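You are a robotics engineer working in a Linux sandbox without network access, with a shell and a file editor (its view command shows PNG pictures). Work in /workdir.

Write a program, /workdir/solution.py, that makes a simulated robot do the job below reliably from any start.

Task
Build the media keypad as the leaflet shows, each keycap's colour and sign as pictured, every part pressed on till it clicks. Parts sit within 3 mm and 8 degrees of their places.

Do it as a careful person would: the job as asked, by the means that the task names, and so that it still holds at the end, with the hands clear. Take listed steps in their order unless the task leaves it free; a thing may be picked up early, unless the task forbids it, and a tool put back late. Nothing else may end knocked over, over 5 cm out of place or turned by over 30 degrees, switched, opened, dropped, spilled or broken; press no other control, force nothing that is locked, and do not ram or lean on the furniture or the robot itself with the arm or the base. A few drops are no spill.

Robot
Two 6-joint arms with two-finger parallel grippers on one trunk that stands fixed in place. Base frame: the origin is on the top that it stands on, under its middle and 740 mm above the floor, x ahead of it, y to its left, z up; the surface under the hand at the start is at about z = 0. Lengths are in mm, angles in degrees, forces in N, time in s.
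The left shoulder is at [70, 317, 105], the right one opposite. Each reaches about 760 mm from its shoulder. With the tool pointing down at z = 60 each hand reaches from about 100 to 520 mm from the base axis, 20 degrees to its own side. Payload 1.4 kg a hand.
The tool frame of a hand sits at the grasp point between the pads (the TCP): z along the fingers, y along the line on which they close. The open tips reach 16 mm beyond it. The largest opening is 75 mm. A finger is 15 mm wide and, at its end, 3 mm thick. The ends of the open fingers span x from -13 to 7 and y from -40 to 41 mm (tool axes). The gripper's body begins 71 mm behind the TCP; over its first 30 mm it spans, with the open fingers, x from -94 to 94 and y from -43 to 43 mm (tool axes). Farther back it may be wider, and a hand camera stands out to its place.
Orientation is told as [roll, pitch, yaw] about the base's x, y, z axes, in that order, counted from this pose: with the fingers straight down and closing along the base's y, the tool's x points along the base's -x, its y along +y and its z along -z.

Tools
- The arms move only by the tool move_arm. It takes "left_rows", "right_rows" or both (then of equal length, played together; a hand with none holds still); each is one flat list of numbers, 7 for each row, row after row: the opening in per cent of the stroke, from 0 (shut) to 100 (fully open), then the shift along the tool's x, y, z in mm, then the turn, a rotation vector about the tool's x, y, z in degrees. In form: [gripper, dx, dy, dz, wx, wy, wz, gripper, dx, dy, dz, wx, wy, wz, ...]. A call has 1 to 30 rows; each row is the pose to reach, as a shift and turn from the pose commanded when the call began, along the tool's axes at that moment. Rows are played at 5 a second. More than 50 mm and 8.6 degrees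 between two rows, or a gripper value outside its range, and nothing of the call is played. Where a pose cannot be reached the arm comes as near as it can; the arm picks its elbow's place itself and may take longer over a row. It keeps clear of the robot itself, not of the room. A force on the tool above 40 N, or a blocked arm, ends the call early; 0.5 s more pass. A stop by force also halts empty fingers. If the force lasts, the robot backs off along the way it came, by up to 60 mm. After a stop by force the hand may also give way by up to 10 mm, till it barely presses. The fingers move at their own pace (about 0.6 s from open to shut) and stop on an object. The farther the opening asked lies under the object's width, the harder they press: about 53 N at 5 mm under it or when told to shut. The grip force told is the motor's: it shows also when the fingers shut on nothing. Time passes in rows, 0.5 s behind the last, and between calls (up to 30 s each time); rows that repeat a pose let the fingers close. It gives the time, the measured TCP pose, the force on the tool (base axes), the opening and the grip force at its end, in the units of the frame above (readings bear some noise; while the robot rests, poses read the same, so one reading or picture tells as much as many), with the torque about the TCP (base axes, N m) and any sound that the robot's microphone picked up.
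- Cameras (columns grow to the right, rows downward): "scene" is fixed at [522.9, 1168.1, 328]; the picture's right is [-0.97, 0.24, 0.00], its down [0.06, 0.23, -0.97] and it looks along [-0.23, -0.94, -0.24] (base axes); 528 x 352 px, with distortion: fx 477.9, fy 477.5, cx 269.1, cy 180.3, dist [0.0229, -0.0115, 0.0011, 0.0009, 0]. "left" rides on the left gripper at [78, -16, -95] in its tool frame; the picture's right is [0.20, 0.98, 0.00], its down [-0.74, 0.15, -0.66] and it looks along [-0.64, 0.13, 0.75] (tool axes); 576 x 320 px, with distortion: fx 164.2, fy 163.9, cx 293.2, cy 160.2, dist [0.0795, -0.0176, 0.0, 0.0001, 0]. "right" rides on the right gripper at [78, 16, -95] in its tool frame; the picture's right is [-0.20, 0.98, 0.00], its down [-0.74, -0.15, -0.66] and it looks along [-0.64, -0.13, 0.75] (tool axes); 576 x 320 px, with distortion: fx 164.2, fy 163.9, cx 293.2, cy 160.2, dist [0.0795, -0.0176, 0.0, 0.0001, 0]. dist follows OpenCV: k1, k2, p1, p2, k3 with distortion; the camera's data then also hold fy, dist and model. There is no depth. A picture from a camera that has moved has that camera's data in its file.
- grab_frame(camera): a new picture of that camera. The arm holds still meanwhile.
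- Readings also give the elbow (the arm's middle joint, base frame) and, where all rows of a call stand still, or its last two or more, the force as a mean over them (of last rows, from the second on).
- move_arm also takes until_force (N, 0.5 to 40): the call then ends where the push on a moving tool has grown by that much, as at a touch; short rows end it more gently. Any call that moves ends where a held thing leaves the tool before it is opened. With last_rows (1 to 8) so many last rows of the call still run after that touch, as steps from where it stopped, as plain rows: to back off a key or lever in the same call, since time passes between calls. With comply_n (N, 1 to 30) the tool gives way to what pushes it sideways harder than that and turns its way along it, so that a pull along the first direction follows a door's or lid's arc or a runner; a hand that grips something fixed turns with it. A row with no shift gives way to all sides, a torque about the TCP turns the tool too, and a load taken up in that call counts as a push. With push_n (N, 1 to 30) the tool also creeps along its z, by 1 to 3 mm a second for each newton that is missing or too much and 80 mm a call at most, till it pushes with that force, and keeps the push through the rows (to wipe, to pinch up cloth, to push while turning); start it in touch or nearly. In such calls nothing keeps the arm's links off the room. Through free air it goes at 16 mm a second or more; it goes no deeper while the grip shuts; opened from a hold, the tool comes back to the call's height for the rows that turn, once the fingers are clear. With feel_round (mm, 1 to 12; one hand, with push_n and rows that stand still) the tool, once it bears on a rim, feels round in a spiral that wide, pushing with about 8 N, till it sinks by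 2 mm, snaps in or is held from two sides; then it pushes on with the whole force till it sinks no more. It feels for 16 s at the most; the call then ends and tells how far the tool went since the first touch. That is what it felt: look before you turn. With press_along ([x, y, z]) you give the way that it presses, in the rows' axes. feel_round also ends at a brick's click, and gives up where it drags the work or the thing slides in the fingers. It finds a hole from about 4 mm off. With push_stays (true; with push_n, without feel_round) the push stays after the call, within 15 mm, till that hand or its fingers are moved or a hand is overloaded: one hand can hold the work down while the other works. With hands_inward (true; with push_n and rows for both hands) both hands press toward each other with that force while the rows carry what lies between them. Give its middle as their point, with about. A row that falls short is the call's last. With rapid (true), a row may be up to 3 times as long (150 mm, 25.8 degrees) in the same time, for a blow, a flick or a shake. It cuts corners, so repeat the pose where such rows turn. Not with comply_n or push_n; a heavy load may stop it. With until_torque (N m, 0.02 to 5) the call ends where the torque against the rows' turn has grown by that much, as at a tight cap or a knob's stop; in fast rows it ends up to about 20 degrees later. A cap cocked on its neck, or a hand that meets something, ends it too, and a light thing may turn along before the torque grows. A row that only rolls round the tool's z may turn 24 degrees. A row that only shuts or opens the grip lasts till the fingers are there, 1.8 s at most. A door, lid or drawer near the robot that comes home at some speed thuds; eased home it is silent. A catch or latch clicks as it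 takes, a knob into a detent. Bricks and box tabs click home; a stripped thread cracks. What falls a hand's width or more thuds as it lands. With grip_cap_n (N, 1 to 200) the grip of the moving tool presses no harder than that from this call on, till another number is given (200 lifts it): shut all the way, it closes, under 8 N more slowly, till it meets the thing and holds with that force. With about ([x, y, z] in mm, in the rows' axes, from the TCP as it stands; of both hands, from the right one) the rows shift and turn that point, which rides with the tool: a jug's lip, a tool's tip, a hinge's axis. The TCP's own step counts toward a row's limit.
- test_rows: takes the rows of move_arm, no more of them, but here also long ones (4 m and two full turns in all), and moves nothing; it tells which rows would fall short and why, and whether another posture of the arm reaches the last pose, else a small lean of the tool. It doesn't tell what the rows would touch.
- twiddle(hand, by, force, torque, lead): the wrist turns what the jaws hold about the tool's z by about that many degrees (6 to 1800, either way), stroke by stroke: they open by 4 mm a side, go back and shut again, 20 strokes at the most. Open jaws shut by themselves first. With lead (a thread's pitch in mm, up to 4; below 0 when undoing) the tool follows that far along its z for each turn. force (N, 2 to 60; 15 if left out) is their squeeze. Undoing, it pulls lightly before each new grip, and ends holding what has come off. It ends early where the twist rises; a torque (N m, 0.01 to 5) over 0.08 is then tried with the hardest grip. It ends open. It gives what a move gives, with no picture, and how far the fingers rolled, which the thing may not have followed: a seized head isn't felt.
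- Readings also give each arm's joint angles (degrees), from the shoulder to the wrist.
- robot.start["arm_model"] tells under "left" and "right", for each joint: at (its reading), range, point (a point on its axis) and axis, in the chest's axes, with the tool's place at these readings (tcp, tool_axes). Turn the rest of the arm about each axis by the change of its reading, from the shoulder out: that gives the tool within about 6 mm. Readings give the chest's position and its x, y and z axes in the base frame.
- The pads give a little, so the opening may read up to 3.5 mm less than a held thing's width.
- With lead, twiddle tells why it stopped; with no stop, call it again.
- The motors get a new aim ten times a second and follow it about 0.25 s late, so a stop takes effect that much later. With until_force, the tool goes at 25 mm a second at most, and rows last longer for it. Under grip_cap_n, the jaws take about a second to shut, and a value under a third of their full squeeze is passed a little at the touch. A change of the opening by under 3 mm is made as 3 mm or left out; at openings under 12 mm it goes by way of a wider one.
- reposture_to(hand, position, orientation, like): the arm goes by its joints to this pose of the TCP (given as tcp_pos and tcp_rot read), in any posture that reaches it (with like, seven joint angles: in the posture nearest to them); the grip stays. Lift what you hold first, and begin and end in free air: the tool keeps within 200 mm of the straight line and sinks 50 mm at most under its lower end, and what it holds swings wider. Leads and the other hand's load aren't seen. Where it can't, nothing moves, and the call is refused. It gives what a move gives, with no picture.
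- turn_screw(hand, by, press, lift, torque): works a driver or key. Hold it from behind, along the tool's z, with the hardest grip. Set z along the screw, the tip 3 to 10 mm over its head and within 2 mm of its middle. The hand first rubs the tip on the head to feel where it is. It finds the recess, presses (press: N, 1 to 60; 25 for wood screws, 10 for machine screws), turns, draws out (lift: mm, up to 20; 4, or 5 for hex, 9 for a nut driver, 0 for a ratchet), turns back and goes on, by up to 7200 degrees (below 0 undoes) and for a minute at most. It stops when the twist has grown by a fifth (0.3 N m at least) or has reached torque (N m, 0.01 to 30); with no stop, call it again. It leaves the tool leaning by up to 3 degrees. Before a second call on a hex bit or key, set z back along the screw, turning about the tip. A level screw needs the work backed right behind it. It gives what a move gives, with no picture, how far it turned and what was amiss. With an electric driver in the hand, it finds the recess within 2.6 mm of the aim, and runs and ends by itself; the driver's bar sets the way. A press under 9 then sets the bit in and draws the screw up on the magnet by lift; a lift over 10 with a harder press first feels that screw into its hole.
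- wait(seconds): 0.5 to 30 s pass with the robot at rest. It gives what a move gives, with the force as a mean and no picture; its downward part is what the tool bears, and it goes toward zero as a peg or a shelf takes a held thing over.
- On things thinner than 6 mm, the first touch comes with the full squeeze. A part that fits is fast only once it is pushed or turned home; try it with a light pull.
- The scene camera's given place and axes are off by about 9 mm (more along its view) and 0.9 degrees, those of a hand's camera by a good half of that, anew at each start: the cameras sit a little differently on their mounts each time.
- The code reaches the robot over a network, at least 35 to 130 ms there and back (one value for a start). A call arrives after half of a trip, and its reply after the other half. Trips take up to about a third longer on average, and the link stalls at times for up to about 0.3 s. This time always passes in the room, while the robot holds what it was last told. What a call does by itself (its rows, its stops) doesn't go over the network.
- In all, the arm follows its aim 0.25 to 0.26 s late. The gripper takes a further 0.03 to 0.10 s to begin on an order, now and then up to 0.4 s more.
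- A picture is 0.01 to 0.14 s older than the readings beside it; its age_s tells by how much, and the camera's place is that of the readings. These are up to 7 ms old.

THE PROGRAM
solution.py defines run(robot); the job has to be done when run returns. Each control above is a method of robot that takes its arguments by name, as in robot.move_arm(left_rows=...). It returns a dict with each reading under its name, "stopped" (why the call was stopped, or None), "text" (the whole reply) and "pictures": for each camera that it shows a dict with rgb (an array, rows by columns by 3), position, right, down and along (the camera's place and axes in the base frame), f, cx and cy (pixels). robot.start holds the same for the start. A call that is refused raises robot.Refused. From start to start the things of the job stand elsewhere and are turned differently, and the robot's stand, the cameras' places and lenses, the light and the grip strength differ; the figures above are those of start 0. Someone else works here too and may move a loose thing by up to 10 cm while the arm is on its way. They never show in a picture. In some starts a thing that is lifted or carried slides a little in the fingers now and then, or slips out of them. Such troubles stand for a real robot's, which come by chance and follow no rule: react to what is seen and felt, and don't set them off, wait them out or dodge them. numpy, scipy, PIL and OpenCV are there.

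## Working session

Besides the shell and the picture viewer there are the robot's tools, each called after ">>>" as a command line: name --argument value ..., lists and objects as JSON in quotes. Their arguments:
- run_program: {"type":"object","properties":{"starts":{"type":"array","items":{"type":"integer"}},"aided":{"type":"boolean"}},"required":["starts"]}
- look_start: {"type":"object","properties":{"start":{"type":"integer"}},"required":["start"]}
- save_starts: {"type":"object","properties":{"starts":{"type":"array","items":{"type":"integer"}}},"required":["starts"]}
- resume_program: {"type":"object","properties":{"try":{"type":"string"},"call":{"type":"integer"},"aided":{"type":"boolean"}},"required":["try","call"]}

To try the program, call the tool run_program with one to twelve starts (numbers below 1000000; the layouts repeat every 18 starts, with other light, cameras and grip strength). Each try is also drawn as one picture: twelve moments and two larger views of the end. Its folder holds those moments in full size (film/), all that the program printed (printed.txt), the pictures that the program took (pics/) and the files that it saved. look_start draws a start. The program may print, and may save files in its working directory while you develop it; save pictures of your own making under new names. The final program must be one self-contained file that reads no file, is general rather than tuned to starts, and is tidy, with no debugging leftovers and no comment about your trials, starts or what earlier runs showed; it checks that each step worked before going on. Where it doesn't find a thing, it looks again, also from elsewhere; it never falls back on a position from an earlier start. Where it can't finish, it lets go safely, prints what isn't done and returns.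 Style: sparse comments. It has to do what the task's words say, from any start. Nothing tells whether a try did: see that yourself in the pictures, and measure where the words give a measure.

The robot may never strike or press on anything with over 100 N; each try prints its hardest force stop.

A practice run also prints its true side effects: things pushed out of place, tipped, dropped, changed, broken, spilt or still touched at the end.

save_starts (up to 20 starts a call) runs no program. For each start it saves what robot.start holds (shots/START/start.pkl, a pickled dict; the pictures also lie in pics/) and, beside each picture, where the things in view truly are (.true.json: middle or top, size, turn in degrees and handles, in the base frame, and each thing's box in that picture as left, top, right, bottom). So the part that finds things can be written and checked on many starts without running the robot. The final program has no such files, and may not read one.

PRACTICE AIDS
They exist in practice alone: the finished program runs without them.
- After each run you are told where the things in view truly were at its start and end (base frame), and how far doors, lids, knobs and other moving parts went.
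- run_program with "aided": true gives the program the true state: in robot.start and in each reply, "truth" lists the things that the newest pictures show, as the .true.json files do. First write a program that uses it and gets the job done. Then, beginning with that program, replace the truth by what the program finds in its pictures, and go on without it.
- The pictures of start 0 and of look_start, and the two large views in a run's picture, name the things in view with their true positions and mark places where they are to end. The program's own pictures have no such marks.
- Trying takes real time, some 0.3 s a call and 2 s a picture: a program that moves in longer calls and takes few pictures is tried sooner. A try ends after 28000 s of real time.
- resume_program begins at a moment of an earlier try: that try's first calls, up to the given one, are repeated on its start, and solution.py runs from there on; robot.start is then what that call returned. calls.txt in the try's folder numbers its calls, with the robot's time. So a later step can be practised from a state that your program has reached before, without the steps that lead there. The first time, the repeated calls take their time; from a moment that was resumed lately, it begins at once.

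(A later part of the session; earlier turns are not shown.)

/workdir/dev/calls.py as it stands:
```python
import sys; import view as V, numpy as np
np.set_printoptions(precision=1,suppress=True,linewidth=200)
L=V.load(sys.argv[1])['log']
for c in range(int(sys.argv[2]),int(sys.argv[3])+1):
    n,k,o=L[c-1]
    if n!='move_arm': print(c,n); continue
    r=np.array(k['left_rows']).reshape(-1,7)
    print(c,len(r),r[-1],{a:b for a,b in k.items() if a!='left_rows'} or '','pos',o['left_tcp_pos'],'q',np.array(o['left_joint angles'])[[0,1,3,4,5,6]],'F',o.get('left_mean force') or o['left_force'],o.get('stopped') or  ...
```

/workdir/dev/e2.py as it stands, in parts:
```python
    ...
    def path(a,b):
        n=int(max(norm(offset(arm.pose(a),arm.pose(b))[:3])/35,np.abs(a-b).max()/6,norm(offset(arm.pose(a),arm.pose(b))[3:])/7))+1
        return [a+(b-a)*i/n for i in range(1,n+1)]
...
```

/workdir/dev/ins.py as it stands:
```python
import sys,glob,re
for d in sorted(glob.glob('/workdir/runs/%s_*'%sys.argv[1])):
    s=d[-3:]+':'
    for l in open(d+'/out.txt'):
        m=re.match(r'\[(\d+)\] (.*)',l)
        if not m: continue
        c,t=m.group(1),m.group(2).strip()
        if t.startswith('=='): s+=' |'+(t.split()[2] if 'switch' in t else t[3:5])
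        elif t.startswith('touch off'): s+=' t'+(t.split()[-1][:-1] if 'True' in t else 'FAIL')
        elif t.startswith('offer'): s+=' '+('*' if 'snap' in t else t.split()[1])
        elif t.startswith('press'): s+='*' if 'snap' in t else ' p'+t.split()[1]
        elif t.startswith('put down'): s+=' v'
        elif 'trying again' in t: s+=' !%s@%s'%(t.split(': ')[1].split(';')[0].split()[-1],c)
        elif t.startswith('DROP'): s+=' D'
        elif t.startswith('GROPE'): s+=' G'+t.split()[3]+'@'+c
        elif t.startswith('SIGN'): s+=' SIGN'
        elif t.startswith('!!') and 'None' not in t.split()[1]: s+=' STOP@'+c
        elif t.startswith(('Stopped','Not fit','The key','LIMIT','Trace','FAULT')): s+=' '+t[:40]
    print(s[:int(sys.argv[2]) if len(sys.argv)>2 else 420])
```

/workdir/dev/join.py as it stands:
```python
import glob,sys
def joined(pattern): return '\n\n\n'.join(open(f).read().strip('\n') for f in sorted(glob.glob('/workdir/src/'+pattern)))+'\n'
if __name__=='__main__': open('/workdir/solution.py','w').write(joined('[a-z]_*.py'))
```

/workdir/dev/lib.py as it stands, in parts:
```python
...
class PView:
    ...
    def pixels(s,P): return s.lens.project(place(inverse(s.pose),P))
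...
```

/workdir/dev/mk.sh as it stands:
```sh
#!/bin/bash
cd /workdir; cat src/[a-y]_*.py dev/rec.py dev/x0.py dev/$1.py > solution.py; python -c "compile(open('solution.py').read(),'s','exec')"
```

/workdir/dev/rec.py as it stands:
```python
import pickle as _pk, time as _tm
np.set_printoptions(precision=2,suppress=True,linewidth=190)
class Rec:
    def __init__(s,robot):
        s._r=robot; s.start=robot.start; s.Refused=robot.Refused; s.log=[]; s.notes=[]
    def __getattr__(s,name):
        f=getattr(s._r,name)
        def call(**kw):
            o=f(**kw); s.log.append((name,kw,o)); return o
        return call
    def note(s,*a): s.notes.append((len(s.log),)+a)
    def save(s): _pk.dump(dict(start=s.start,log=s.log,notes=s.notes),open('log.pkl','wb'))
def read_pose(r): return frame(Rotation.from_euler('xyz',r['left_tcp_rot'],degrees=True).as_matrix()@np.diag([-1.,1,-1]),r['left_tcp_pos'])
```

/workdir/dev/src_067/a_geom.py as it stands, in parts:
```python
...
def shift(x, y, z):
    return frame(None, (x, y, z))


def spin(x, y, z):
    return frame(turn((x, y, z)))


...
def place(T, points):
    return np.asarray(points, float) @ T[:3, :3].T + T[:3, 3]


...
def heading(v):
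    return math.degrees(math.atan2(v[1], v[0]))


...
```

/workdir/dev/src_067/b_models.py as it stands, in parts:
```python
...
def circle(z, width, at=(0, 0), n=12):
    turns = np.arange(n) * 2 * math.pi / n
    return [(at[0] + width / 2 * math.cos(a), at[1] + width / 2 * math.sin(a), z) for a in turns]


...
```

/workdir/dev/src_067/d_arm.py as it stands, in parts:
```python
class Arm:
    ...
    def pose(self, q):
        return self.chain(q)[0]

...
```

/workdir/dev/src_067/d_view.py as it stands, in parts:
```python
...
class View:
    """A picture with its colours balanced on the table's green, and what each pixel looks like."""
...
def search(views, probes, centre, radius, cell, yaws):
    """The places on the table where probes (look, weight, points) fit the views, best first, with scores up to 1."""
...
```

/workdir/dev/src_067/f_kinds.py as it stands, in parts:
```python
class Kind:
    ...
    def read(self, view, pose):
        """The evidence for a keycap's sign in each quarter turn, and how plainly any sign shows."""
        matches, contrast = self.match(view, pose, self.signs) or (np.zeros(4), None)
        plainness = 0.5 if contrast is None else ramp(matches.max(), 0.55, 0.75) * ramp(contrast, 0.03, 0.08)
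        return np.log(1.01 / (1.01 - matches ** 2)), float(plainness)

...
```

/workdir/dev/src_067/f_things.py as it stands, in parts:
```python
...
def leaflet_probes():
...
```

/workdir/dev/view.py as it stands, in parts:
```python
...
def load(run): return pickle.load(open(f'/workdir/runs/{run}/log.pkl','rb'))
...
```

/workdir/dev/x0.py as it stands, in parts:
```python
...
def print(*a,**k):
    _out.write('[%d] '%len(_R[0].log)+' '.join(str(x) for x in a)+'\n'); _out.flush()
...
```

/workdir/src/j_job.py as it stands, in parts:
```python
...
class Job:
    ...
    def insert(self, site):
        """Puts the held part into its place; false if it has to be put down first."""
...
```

```bash
cd /workdir; python dev/mkr.py 069_start361:185:11 && ls -la solution.py
```

```text
-rw-r--r-- 1 agent agent 1301409 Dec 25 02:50 solution.py
```

>>> resume_program --try "069_start361" --call 185 --aided true

```text
start 361: the program ran to its end; ended at 1123 s after 540 calls; force stops 0; side effects: none; picture: runs/071_start361/film.png
truly, at the start (base frame, mm): keypad case middle [388.0, 297.0, 14.0], turned 105.0 degrees; key switch middle [597.0, 411.0, 8.0], turned 98.0 degrees; key switch middle [552.0, 433.0, 8.0], turned -30.0 degrees; key switch middle [582.0, 460.0, 8.0], turned 105.0 degrees; key switch middle [558.0, 572.0, 14.0], turned -144.0 degrees; key switch middle [501.0, 374.0, 8.0], turned -177.0 degrees; key switch middle [480.0, 515.0, 14.0], turned -144.0 degrees; blue keycap middle [192.0, 200.0, 9.0], turned -119.0 degrees; green keycap middle [257.0, 219.0, 9.0], turned -119.0 degrees; purple keycap middle [169.0, 158.0, 9.0], turned -119.0 degrees; yellow keycap middle [211.0, 135.0, 9.0], turned -119.0 degrees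; red keycap middle [215.0, 242.0, 9.0], turned -119.0 degrees; white keycap middle [234.0, 177.0, 9.0], turned -119.0 degrees; display module middle [406.0, 448.0, 10.0], turned 93.0 degrees; copper knob middle [166.0, 102.0, 12.0], turned -119.0 degrees; switch holder middle [512.0, 509.0, 6.0], turned -144.0 degrees
truly, at the end (base frame, mm): keypad case middle [449.0, 314.0, 14.0], turned 121.0 degrees; key switch middle [477.0, 305.0, 19.0], turned 32.0 degrees; key switch middle [435.0, 301.0, 19.0], turned -148.0 degrees; key switch middle [487.0, 288.0, 19.0], turned 31.0 degrees; key switch middle [467.0, 321.0, 19.0], turned 122.0 degrees; blue keycap middle [455.0, 269.0, 28.0], turned 120.0 degrees; green keycap middle [445.0, 285.0, 28.0], turned 121.0 degrees; purple keycap middle [435.0, 301.0, 28.0], turned 121.0 degrees; yellow keycap middle [487.0, 288.0, 28.0], turned 121.0 degrees; red keycap middle [477.0, 305.0, 28.0], turned 120.0 degrees; white keycap middle [467.0, 321.0, 28.0], turned 121.0 degrees; display module middle [412.0, 336.0, 19.0], turned 120.0 degrees; copper knob middle [446.0, 357.0, 25.0], turned -116.0 degrees; switch holder middle [500.0, 508.0, 6.0], turned -147.0 degrees; keypad leaflet middle [527.0, 92.0, 133.0], turned -121.0 degrees; keycap tray middle [200.0, 168.0, 5.0], turned -119.0 degrees
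069_start361:185:11 330.3
```

```bash
cd /workdir && python dev/ins.py 071 500; python dev/join.py && awk 'length>120' solution.py | head -3; python -m pyflakes solution.py 2>/dev/null | head; cp solution.py dev/final_072.py; rm -rf dev/src_072; cp -r src dev/src_072; diff dev/final_067.py solution.py | wc -l
```

```text
361: |4 v t0.1 2.8* |5 v t-0.4 2.0* |6 v t-0.7 2.8* |bl t-0.5 * |gr t-1.4 * |pu t-1.5 * |ye v t-0.7 * |re t-0.2 * |wh t-0.5 * |di v t0.2 7.0 6.8 * |kn t1.5 *
24
```

>>> run_program --starts '[368,369,370,371,372,373]'

```text
start 368: the program ran to its end; ended at 1069 s after 663 calls; force stops 0; side effects: none; picture: runs/072_start368/film.png
truly, at the start (base frame, mm): keypad case middle [388.0, 270.0, 14.0], turned 147.0 degrees; key switch middle [595.0, 526.0, 8.0], turned -141.0 degrees; key switch middle [613.0, 434.0, 8.0], turned 72.0 degrees; key switch middle [522.0, 399.0, 8.0], turned -20.0 degrees; key switch middle [549.0, 568.0, 9.0], turned -45.0 degrees; key switch middle [496.0, 502.0, 14.0], turned -135.0 degrees; key switch middle [470.0, 537.0, 8.0], turned -70.0 degrees; blue keycap middle [168.0, 172.0, 9.0], turned -138.0 degrees; green keycap middle [236.0, 168.0, 9.0], turned -138.0 degrees; purple keycap middle [132.0, 140.0, 9.0], turned -138.0 degrees; yellow keycap middle [164.0, 104.0, 9.0], turned -138.0 degrees; red keycap middle [204.0, 204.0, 9.0], turned -138.0 degrees; white keycap middle [200.0, 136.0, 9.0], turned -138.0 degrees; display module middle [487.0, 359.0, 6.0], turned 72.0 degrees; copper knob middle [111.0, 89.0, 12.0], turned -138.0 degrees; keypad leaflet middle [484.0, 58.0, 133.0], turned -140.0 degrees
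truly, at the end (base frame, mm): keypad case middle [388.0, 270.0, 14.0], turned 148.0 degrees; key switch middle [402.0, 284.0, 19.0], turned 147.0 degrees; key switch middle [381.0, 252.0, 19.0], turned 58.0 degrees; blue keycap middle [414.0, 232.0, 28.0], turned 147.0 degrees; green keycap middle [397.0, 242.0, 28.0], turned 148.0 degrees; purple keycap middle [381.0, 252.0, 28.0], turned 147.0 degrees; yellow keycap middle [434.0, 264.0, 28.0], turned 148.0 degrees; red keycap middle [418.0, 274.0, 28.0], turned 147.0 degrees; white keycap middle [402.0, 284.0, 28.0], turned 149.0 degrees; display module middle [346.0, 274.0, 20.0], turned 147.0 degrees; copper knob middle [367.0, 308.0, 25.0], turned -143.0 degrees; switch holder middle [494.0, 466.0, 6.0], turned -135.0 degrees; keypad leaflet middle [484.0, 58.0, 133.0], turned -140.0 degrees; keycap tray middle [167.0, 139.0, 5.0], turned -138.0 degrees; yellow polishing cloth middle [766.0, 380.0, 18.0], its own corners [[804.0, 313.0, 1.0], [874.0, 362.0, 7.0], [690.0, 423.0, 1.0], [671.0, 297.0, 1.0]], 29% lying open
The keypad is built.

start 369: the program ran to its end; ended at 1160 s after 718 calls; force stops 0; side effects: none; picture: runs/072_start369/film.png
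truly, at the start (base frame, mm): keypad case middle [353.0, 360.0, 14.0], turned 129.0 degrees; key switch middle [586.0, 518.0, 8.0], turned -116.0 degrees; key switch middle [604.0, 433.0, 8.0], turned -32.0 degrees; key switch middle [625.0, 500.0, 8.0], turned -107.0 degrees; key switch middle [469.0, 406.0, 8.0], turned -109.0 degrees; key switch middle [496.0, 382.0, 8.0], turned 135.0 degrees; key switch middle [421.0, 451.0, 8.0], turned 86.0 degrees; blue keycap middle [206.0, 215.0, 9.0], turned -129.0 degrees; green keycap middle [274.0, 222.0, 9.0], turned -129.0 degrees; purple keycap middle [176.0, 178.0, 9.0], turned -129.0 degrees; yellow keycap middle [213.0, 148.0, 9.0], turned -129.0 degrees; red keycap middle [237.0, 252.0, 9.0], turned -129.0 degrees; white keycap middle [244.0, 185.0, 9.0], turned -129.0 degrees; display module middle [500.0, 497.0, 14.0], turned -121.0 degrees; copper knob middle [163.0, 124.0, 12.0], turned -129.0 degrees; keycap tray middle [210.0, 181.0, 5.0], turned -129.0 degrees
truly, at the end (base frame, mm): keypad case middle [347.0, 356.0, 14.0], turned 133.0 degrees; key switch middle [377.0, 353.0, 19.0], turned 134.0 degrees; key switch middle [390.0, 339.0, 19.0], turned -137.0 degrees; key switch middle [364.0, 366.0, 19.0], turned 133.0 degrees; key switch middle [336.0, 340.0, 19.0], turned 133.0 degrees; blue keycap middle [362.0, 313.0, 28.0], turned 133.0 degrees; green keycap middle [349.0, 326.0, 28.0], turned 133.0 degrees; purple keycap middle [336.0, 340.0, 28.0], turned 133.0 degrees; yellow keycap middle [390.0, 339.0, 28.0], turned 133.0 degrees; red keycap middle [377.0, 353.0, 28.0], turned 132.0 degrees; white keycap middle [364.0, 366.0, 28.0], turned 133.0 degrees; display module middle [307.0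, 370.0, 19.0], turned 134.0 degrees; copper knob middle [336.0, 398.0, 25.0], turned -95.0 degrees; keycap tray middle [208.0, 183.0, 5.0], turned -129.0 degrees; switch holder middle [537.0, 559.0, 6.0], turned -121.0 degrees; keypad leaflet middle [524.0, 124.0, 133.0], turned -128.0 degrees
white keycap: it is not where it was; trying again
The keypad is built.

start 370: the program ran to its end; ended at 1201 s after 733 calls; force stops 0; side effects: none; picture: runs/072_start370/film.png
truly, at the start (base frame, mm): keypad case middle [310.0, 305.0, 14.0], turned 58.0 degrees; key switch middle [523.0, 409.0, 9.0], turned 115.0 degrees; key switch middle [576.0, 416.0, 8.0], turned -81.0 degrees; key switch middle [496.0, 434.0, 14.0], turned -135.0 degrees; key switch middle [530.0, 536.0, 14.0], turned -135.0 degrees; key switch middle [383.0, 450.0, 8.0], turned -150.0 degrees; key switch middle [430.0, 362.0, 8.0], turned -105.0 degrees; blue keycap middle [177.0, 176.0, 9.0], turned -130.0 degrees; green keycap middle [245.0, 181.0, 9.0], turned -130.0 degrees; purple keycap middle [146.0, 139.0, 9.0], turned -130.0 degrees; yellow keycap middle [182.0, 108.0, 9.0], turned -130.0 degrees; red keycap middle [208.0, 213.0, 9.0], turned -130.0 degrees; white keycap middle [214.0, 145.0, 9.0], turned -130.0 degrees; display module middle [579.0, 544.0, 9.0], turned 72.0 degrees; copper knob middle [132.0, 86.0, 12.0], turned -130.0 degrees; keypad leaflet middle [462.0, 0.0, 133.0], turned -137.0 degrees
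truly, at the end (base frame, mm): keypad case middle [309.0, 304.0, 14.0], turned 58.0 degrees; key switch middle [303.0, 259.0, 19.0], turned -33.0 degrees; key switch middle [313.0, 275.0, 19.0], turned -122.0 degrees; key switch middle [323.0, 291.0, 19.0], turned -122.0 degrees; blue keycap middle [271.0, 279.0, 28.0], turned 58.0 degrees; green keycap middle [281.0, 295.0, 28.0], turned 58.0 degrees; purple keycap middle [291.0, 311.0, 28.0], turned 57.0 degrees; yellow keycap middle [303.0, 259.0, 28.0], turned 57.0 degrees; red keycap middle [313.0, 275.0, 28.0], turned 58.0 degrees; white keycap middle [323.0, 291.0, 28.0], turned 58.0 degrees; display module middle [312.0, 347.0, 19.0], turned 58.0 degrees; copper knob middle [346.0, 326.0, 25.0], turned -151.0 degrees; switch holder middle [492.0, 463.0, 6.0], turned -135.0 degrees; keycap tray middle [180.0, 142.0, 5.0], turned -130.0 degrees; keypad leaflet middle [462.0, 0.0, 133.0], turned -137.0 degrees; yellow polishing cloth middle [766.0, 380.0, 18.0], its own corners [[804.0, 313.0, 1.0], [874.0, 362.0, 7.0], [690.0, 423.0, 1.0], [671.0, 297.0, 1.0]], 29% lying open
switch 2: it slipped out; trying again
switch 2: it is not where it was; trying again
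The keypad is built.

start 371: the program ran to its end; ended at 1065 s after 687 calls; force stops 0; side effects: none; picture: runs/072_start371/film.png
truly, at the start (base frame, mm): keypad case middle [386.0, 308.0, 14.0], turned -94.0 degrees; key switch middle [639.0, 525.0, 8.0], turned 156.0 degrees; key switch middle [620.0, 458.0, 8.0], turned -77.0 degrees; key switch middle [577.0, 414.0, 8.0], turned 1.0 degrees; key switch middle [517.0, 585.0, 8.0], turned 158.0 degrees; key switch middle [447.0, 515.0, 8.0], turned 81.0 degrees; key switch middle [467.0, 403.0, 8.0], turned -44.0 degrees; blue keycap middle [184.0, 231.0, 9.0], turned -131.0 degrees; green keycap middle [252.0, 235.0, 9.0], turned -131.0 degrees; purple keycap middle [153.0, 194.0, 9.0], turned -131.0 degrees; yellow keycap middle [189.0, 163.0, 9.0], turned -131.0 degrees; red keycap middle [216.0, 267.0, 9.0], turned -131.0 degrees; white keycap middle [220.0, 199.0, 9.0], turned -131.0 degrees; display module middle [402.0, 456.0, 6.0], turned -60.0 degrees; copper knob middle [138.0, 141.0, 12.0], turned -131.0 degrees; switch holder middle [530.0, 502.0, 6.0], turned -135.0 degrees
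truly, at the end (base frame, mm): keypad case middle [387.0, 308.0, 14.0], turned -95.0 degrees; key switch middle [368.0, 313.0, 19.0], turned -95.0 degrees; key switch middle [370.0, 332.0, 19.0], turned -4.0 degrees; key switch middle [372.0, 351.0, 19.0], turned 175.0 degrees; key switch middle [408.0, 329.0, 19.0], turned 175.0 degrees; key switch middle [409.0, 348.0, 19.0], turned -5.0 degrees; blue keycap middle [409.0, 348.0, 28.0], turned -95.0 degrees; green keycap middle [408.0, 329.0, 28.0], turned -95.0 degrees; purple keycap middle [406.0, 310.0, 28.0], turned -95.0 degrees; yellow keycap middle [372.0, 351.0, 28.0], turned -94.0 degrees; red keycap middle [370.0, 332.0, 28.0], turned -94.0 degrees; white keycap middle [368.0, 313.0, 28.0], turned -94.0 degrees; display module middle [404.0, 268.0, 19.0], turned -94.0 degrees; copper knob middle [364.0, 271.0, 25.0], turned -132.0 degrees; keycap tray middle [186.0, 197.0, 5.0], turned -131.0 degrees; keypad leaflet middle [525.0, 40.0, 133.0], turned -137.0 degrees
The keypad is built.

start 372: the program ran to its end; ended at 987 s after 666 calls; force stops 0; side effects: none; picture: runs/072_start372/film.png
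truly, at the start (base frame, mm): keypad case middle [390.0, 297.0, 14.0], turned -43.0 degrees; key switch middle [606.0, 482.0, 8.0], turned 6.0 degrees; key switch middle [568.0, 407.0, 8.0], turned -165.0 degrees; key switch middle [513.0, 398.0, 8.0], turned 64.0 degrees; key switch middle [402.0, 468.0, 8.0], turned -146.0 degrees; key switch middle [375.0, 443.0, 8.0], turned -155.0 degrees; key switch middle [516.0, 579.0, 8.0], turned 154.0 degrees; blue keycap middle [156.0, 198.0, 9.0], turned -133.0 degrees; green keycap middle [224.0, 201.0, 9.0], turned -133.0 degrees; purple keycap middle [124.0, 163.0, 9.0], turned -133.0 degrees; yellow keycap middle [159.0, 130.0, 9.0], turned -133.0 degrees; red keycap middle [189.0, 233.0, 9.0], turned -133.0 degrees; white keycap middle [192.0, 165.0, 9.0], turned -133.0 degrees; display module middle [449.0, 500.0, 11.0], turned -11.0 degrees; copper knob middle [108.0, 110.0, 12.0], turned -133.0 degrees; keypad leaflet middle [455.0, 65.0, 133.0], turned -127.0 degrees
truly, at the end (base frame, mm): keypad case middle [390.0, 299.0, 14.0], turned -45.0 degrees; key switch middle [374.0, 288.0, 19.0], turned -45.0 degrees; key switch middle [347.0, 314.0, 19.0], turned 135.0 degrees; key switch middle [400.0, 315.0, 19.0], turned 45.0 degrees; key switch middle [387.0, 328.0, 19.0], turned 45.0 degrees; key switch middle [373.0, 342.0, 19.0], turned 45.0 degrees; key switch middle [360.0, 301.0, 19.0], turned 45.0 degrees; blue keycap middle [373.0, 342.0, 28.0], turned -45.0 degrees; green keycap middle [387.0, 328.0, 28.0], turned -44.0 degrees; purple keycap middle [400.0, 315.0, 28.0], turned -45.0 degrees; yellow keycap middle [347.0, 314.0, 28.0], turned -45.0 degrees; red keycap middle [360.0, 301.0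, 28.0], turned -45.0 degrees; white keycap middle [374.0, 288.0, 28.0], turned -45.0 degrees; display module middle [431.0, 286.0, 20.0], turned -45.0 degrees; copper knob middle [403.0, 258.0, 25.0], turned -104.0 degrees; keypad leaflet middle [456.0, 64.0, 133.0], turned -127.0 degrees
The keypad is built.

start 373: the program ran to its end; ended at 1171 s after 764 calls; force stops 0; side effects: none; picture: runs/072_start373/film.png
truly, at the start (base frame, mm): keypad case middle [292.0, 302.0, 14.0], turned -24.0 degrees; key switch middle [618.0, 446.0, 8.0], turned 127.0 degrees; key switch middle [517.0, 391.0, 8.0], turned 48.0 degrees; key switch middle [641.0, 473.0, 8.0], turned -106.0 degrees; key switch middle [471.0, 355.0, 8.0], turned -159.0 degrees; key switch middle [566.0, 557.0, 8.0], turned 73.0 degrees; key switch middle [509.0, 574.0, 8.0], turned -163.0 degrees; blue keycap middle [137.0, 195.0, 9.0], turned -136.0 degrees; green keycap middle [205.0, 194.0, 9.0], turned -136.0 degrees; purple keycap middle [103.0, 162.0, 9.0], turned -136.0 degrees; yellow keycap middle [136.0, 127.0, 9.0], turned -136.0 degrees; red keycap middle [172.0, 229.0, 9.0], turned -136.0 degrees; white keycap middle [171.0, 161.0, 9.0], turned -136.0 degrees; display module middle [420.0, 370.0, 6.0], turned -120.0 degrees; copper knob middle [84.0, 110.0, 12.0], turned -136.0 degrees; switch holder middle [495.0, 467.0, 6.0], turned -135.0 degrees
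truly, at the end (base frame, mm): keypad case middle [291.0, 302.0, 14.0], turned -25.0 degrees; key switch middle [261.0, 336.0, 19.0], turned -114.0 degrees; key switch middle [296.0, 321.0, 19.0], turned 65.0 degrees; key switch middle [278.0, 329.0, 19.0], turned 65.0 degrees; blue keycap middle [261.0, 336.0, 28.0], turned -25.0 degrees; green keycap middle [278.0, 329.0, 28.0], turned -24.0 degrees; purple keycap middle [296.0, 321.0, 28.0], turned -24.0 degrees; yellow keycap middle [245.0, 302.0, 28.0], turned -25.0 degrees; red keycap middle [263.0, 294.0, 28.0], turned -25.0 degrees; white keycap middle [280.0, 286.0, 28.0], turned -25.0 degrees; display module middle [335.0, 304.0, 20.0], turned -23.0 degrees; copper knob middle [318.0, 268.0, 25.0], turned -117.0 degrees; keycap tray middle [135.0, 165.0, 5.0], turned -136.0 degrees; keypad leaflet middle [517.0, 119.0, 133.0], turned -130.0 degrees; switch holder middle [496.0, 468.0, 6.0], turned -135.0 degrees
switch 2: the arm did not get there; trying again
The keypad is built.
```

```bash
cd /workdir && cat > /tmp/t5.py <<'E'
import sys,re; sys.path.insert(0,'/workdir/dev')
import view as V, glob, numpy as np
for run in sys.argv[1:]:
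    D=V.load(run); last=None; out=[]
    for c,(n,k,o) in enumerate([('s',0,D['start'])]+list(D['log'])):
        for t in o.get('truth',[]) if isinstance(o,dict) else []:
            if 'leaflet' in t['name']:
                p=np.r_[t['centre'][:2],t['yaw']]
                if last is None or np.abs(p-last).max()>1.5: out.append((c,lc if last is not None else None,p.round().tolist())); last=p
                lc=c
    print(run,int(run[-3:])%18,out)
E
python /tmp/t5.py $(ls runs | grep -E '^(069|070)_') 066_start337
```

```text
069_start355 13 [(2, None, [516.0, 120.0, -130.0]), (367, 346, [537.0, 108.0, -126.0])]
069_start356 14 [(306, None, [505.0, 91.0, -120.0])]
069_start357 15 [(0, None, [488.0, 28.0, -132.0])]
069_start358 16 []
069_start359 17 [(1, None, [547.0, 119.0, -130.0])]
069_start360 0 [(18, None, [527.0, 55.0, -131.0])]
069_start361 1 [(1, None, [527.0, 92.0, -121.0])]
069_start362 2 [(7, None, [458.0, 100.0, -126.0])]
070_start361 1 [(1, None, [527.0, 92.0, -121.0])]
070_start363 3 [(0, None, [488.0, 116.0, -136.0])]
070_start364 4 [(5, None, [552.0, 135.0, -137.0])]
070_start365 5 [(0, None, [490.0, 58.0, -124.0])]
070_start366 6 [(0, None, [458.0, 34.0, -142.0])]
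070_start367 7 [(59, None, [469.0, 94.0, -149.0]), (347, 84, [471.0, 92.0, -148.0])]
066_start337 13 [(377, None, [516.0, 120.0, -130.0])]
```

```bash
cd /workdir && grep -a "survey" runs/069_start355/out.txt runs/070_start367/out.txt runs/066_start337/out.txt | cut -c1-170; awk '{if (match($0,/^\[([0-9]+)\]/)) {n=substr($0,2,RLENGTH-2)+0; if(n>=340&&n<=368) print substr($0,1,130)}}' runs/069_start355/out.txt; cd dev; python calls.py 069_start355 346 367 | cut -c1-190 | sed 's/{.grip_cap_n.: [0-9]*}//' | grep -v "grab\|test"
```

```text
runs/069_start355/out.txt:[16] survey {'case': '[291 299 -23]', 'holder': '[495 465 -134]', 'tray': '[132 155 46]', 'leaflet': '[500 -283 -135]'} [('pur', '[100 157]', 0.
runs/070_start367/out.txt:[18] survey {'case': '[297 311 166]', 'holder': '[478 466 -134]', 'tray': '[150 140 35]', 'leaflet': '[449 98 -147]'} [('pur', '[117 147]', 0.9)
runs/066_start337/out.txt:[18] survey {'case': '[291 299 -23]', 'holder': '[494 465 -134]', 'tray': '[136 152 44]', 'leaflet': '[516 121 -129]'} [('kno', '[82 102]', 1.0)
[340]   examine [135.2 190.7 8.7] y-134 t0 m0.88 fl(4.0, False) lean0 moved 1.0 blue k[137 195 9] y-136 t0;
[347]   examine [135.6 191.3 8.8] y-133 t0 m0.86 fl(4.0, False) lean0 moved 0.7 blue k[137 195 9] y-136 t0;
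[348]   grasp c8.6 p-28 sk0 o27 cov19 drop 0.5 r136
[353]   feel -0.5 F4
[354]   grip err [1.5 0.2 1.3] dz -0.5
[356]    hold step [1.3 0.1 0.8] [-0.0 -0.1 0.2] at [-4.4 0.1 16.9] w 17.2 sure True
[357]   put down at [232 54] tilt hand 27 part 0
[360]   feel 1.8 F5
[367]   examine [230.3 54.8 4.9] y-84 t0 m0.92 fl(0, False) lean0 moved 1.9 blue k[232 60 5] y-86 t0;
[367]   grasp c0.7 p-7 sk0 o27 cov26 drop 0.5 r300
346 2 [74.7 -8.3  0.4 20.6  0.4  0.5 -0.3]  pos [137.9, 191.8, 49.6] q [ 50.   16.6 120.2  78.3  87.    1.1] F [-0.6, -0.6, 1.5]  
349 3 [36.  -0.5  0.6 -2.8 -0.3 -0.7  0.3]  pos [137.9, 191.9, 49.4] q [ 50.   16.6 120.2  78.3  87.    1.1] F [-0.11, -0.16, 0.09]  
350 2 [36.  -7.2  2.8 12.2 -0.5 -6.7 -0.8]  pos [138.8, 192.9, 35.4] q [ 49.9  12.3 124.7  71.8  87.4   1.7] F [1.2, -0.5, -0.3]  
351 6 [36.  -6.4  0.3 15.2 -0.1  1.  -0. ]  pos [138.6, 193.3, 22.8] q [ 49.8  13.8 126.3  68.7  87.4   1.9] F [0.45, -0.75, 2.51]  
352 3 [36.   0.1  0.   0.8 -0.   0.3 -0. ]  pos [138.6, 193.5, 22.8] q [ 49.8  13.8 126.3  68.7  87.4   1.9] F [-0.04, -1.12, 2.79]  
353 3 [36.   0.1  0.   0.8 -0.   0.3 -0. ]  pos [137.5, 194.5, 22.8] q [ 49.8  14.1 126.3  68.9  87.4   1.9] F [0.02, -0.93, 3.8]  
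354 3 [36.  -3.  -0.4 -7.6  0.1 -1.9  0.1]  pos [137.5, 194.7, 23.1] q [ 49.8  14.2 126.3  69.   87.4   1.9] F [-0.65, 0.13, -0.36]  
355 5 [ 0.   1.4 -0.5  3.1  0.1  0.7  0.3]  pos [137.6, 194.2, 23.0] q [ 49.7  14.1 126.3  68.9  87.4   1.9] F [0.27, -1.02, 0.59]  
357 4 [  0.   22.6  -1.2 -42.8  -0.    0.   -0. ]  pos [139.0, 193.5, 65.7] q [ 49.6   9.1 121.   79.   87.5   1.7] F [-0.3, -0.1, -0.9]  
358 9 [   0.  -145.   -21.4  -77.5   23.3   -1.1  -43.4]  pos [234.9, 57.3, 68.5] q [39.3 32.1 86.6 82.8 71.7 36.4] F [-2.6, 0.6, -0.4]  
359 3 [  0.  -19.9   3.7  42.    0.4   0.4  -0.8]  pos [234.8, 58.8, 28.9] q [38.7 34.1 92.9 74.1 71.2 37.2] F [0.5, -0.1, 0.2]  
360 7 [ 0.  -7.7  0.4 15.  -0.  -0.   0. ]  pos [231.8, 58.6, 19.5] q [38.5 35.2 94.2 72.5 70.  37.2] F [0.92, 0.23, 5.18]  
361 3 [ 0.   2.3 -0.1 -4.   0.   0.   0. ]  pos [231.5, 58.5, 19.7] q [38.5 35.2 94.2 72.5 70.  37.3] F [0.34, 0.04, 3.88]  
362 3 [ 0.   1.7 -0.1 -3.   0.   0.   0. ]  pos [231.5, 58.5, 19.9] q [38.6 35.1 94.2 72.6 70.  37.3] F [-0.56, 0.14, 2.2]  
363 3 [36.3  0.7 -1.8 -3.6  0.2 -0.7  0.6]  pos [231.4, 58.2, 19.9] q [38.6 35.1 94.1 72.6 70.  37.2] F [-0.93, 0.2, 0.95]  
364 4 [ 74.7  23.4  -3.1 -45.4   0.5  -0.6   0.3]  pos [234.0, 57.8, 59.9] q [38.6 32.2 88.9 80.5 70.5 37.1] F [0.9, -1.2, -1.0]  
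365 16 [ 74.7   3.7  -3.1  -2.7 -29.4 -14.7  88. ]  pos [233.4, 55.0, 68.4] q [ 60.6  21.9  93.2  71.9  93.4 -28.2] F [1.3, -0.7, 0.6]  
366 2 [74.7 -2.8  2.  28.   1.1  0.2 -0.4]  pos [235.4, 53.2, 48.2] q [ 60.4  22.5  96.7  66.7  93.2 -28.8] F [-0.2, -0.7, 1.0]  
```

```bash
cd /workdir && cat > /tmp/t6.py <<'E'
import sys,re,glob,numpy as np
LEAF={0:(527,55,-131),1:(527,92,-121),2:(458,100,-126),3:(488,116,-136),4:(552,135,-137),5:(490,58,-124),6:(458,34,-142),7:(469,94,-149),8:(484,58,-140),9:(524,124,-128),10:(462,0,-137),11:(525,40,-137),12:(455,65,-127),13:(516,120,-130),14:(505,91,-120),15:(488,28,-132),16:(479,-12,-134),17:(547,119,-130)}
if __name__=='__main__':
  n=0
  for d in sorted(glob.glob('/workdir/runs/0[3-7]*/out.txt')):
    s=int(re.search(r'start(\d+)',d).group(1)); t=open(d,errors='ignore').read()
    if 'survey {' not in t: continue
    m=re.search(r"'leaflet': '\[([-\d]+) ([-\d]+) ([-\d]+)\]'",t); n+=1
    if not m: print(d[14:26],s%18,'none'); continue
    e=np.array(list(map(float,m.groups())))-LEAF[s%18]
    if np.hypot(*e[:2])>30 or abs(e[2])>6: print(d[14:26],s%18,e)
  print(n)
E
python /tmp/t6.py; cat > /tmp/t7.py <<'E'
import sys; sys.path.insert(0,'/workdir/dev'); sys.path.insert(0,'/tmp')
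from lib import *
from t6 import LEAF
D=V.load('069_start355'); v=View(D['start']['pictures']['scene']); im=v.rgb.astype(np.uint8).copy()
pr=leaflet_probes(); print(v.pose[:3,3])
for T,col in ((shift(*LEAF[13][:2],0)@spin(0,0,LEAF[13][2]),(255,0,0)),(shift(500,-283,0)@spin(0,0,-135),(0,0,255))):
    for _,_,P in pr:
        for u in v.pixels(place(T,np.array(P,float))): cv2.circle(im,tuple(np.int32(u)),1,col,-1)
    print(next(search([v],pr,T[:3,3],30,2.5,heading(T[:3,0])+np.arange(-8,9,2)))[0])
im2=np.hstack([im,np.uint8(np.dstack([v.looks['paper'],v.looks['table'],v.valid*0])*255)])
cv2.imwrite('/workdir/dev/v.png',im2[...,::-1])
E
python /tmp/t7.py; grep -n "^def search" -A32 src/*.py | cut -d- -f3- | cut -c1-140
```

```text
031_start174 12 [ -20. -133.    7.]
036_start195 15 [-513.  424.  118.]
069_start355 13 [ -16. -403.   -5.]
070_start364 4 [25. 17.  0.]
132
src/d_view.py:108:def search(views, probes, centre, radius, cell, yaws):
    """The places on the table where probes (look, weight, points) fit the views, best first, with scores up to 1."""
    pad = int(max(np.linalg.norm(np.array(points)[:, :2], axis=1).max() for _, _, points in probes) / cell) + 2
    half = int(radius / cell)
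    steps = np.arange(-half - pad, half + pad + 1) * cell
    x, y = np.meshgrid(centre[0] + steps, centre[1] + steps, indexing="ij")
    maps, seen, taps = {}, {}, []
    for look, weight, points in probes:
        for point in points:
            z = round(point[2])
            if (look, z) not in maps:
                grid = np.dstack([x, y, np.full_like(x, z)])
                if z not in seen:
                    seen[z] = sum(v.sample(v.valid, grid) for v in views)
                total = sum(v.sample((2 * v.looks[look] - 1) * v.valid, grid) for v in views)
                maps[look, z] = blur(total / np.maximum(seen[z], 1), 0.5), np.minimum(seen[z], 1)
            taps.append((*maps[look, z], weight / len(points), point))
    size, spots = 2 * half + 1, np.array([tap[3] for tap in taps])
    scores, whole = np.zeros((len(yaws), size, size), np.float32), sum(abs(weight) for _, weight, _ in probes)
    for score, yaw in zip(scores, yaws):
        shown = np.zeros_like(score)
        cells = np.round(place(spin(0, 0, yaw), spots) / cell).astype(int) + pad
        for (image, mask, weight, _), (i, j, _) in zip(taps, cells):
            score += weight * image[i:i + size, j:j + size]
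            shown += abs(weight) * mask[i:i + size, j:j + size]
        score /= 0.25 * whole + 0.75 * np.maximum(shown, 0.3 * whole)
    near = int(14 / cell)
    while True:
        k, i, j = np.unravel_index(scores.argmax(), scores.shape)
        yield float(scores[k, i, j]), shift(x[i + pad, 0], y[0, j + pad], 0) @ spin(0, 0, yaws[k])
        scores[:, max(i - near, 0):i + near + 1, max(j - near, 0):j + near + 1] = -1

Traceback (most recent call last):
  File "/tmp/t7.py", line 3, in <module>
    from t6 import LEAF
ImportError: cannot import name 'LEAF' from 't6' (/workdir/dev/t6.py)
```

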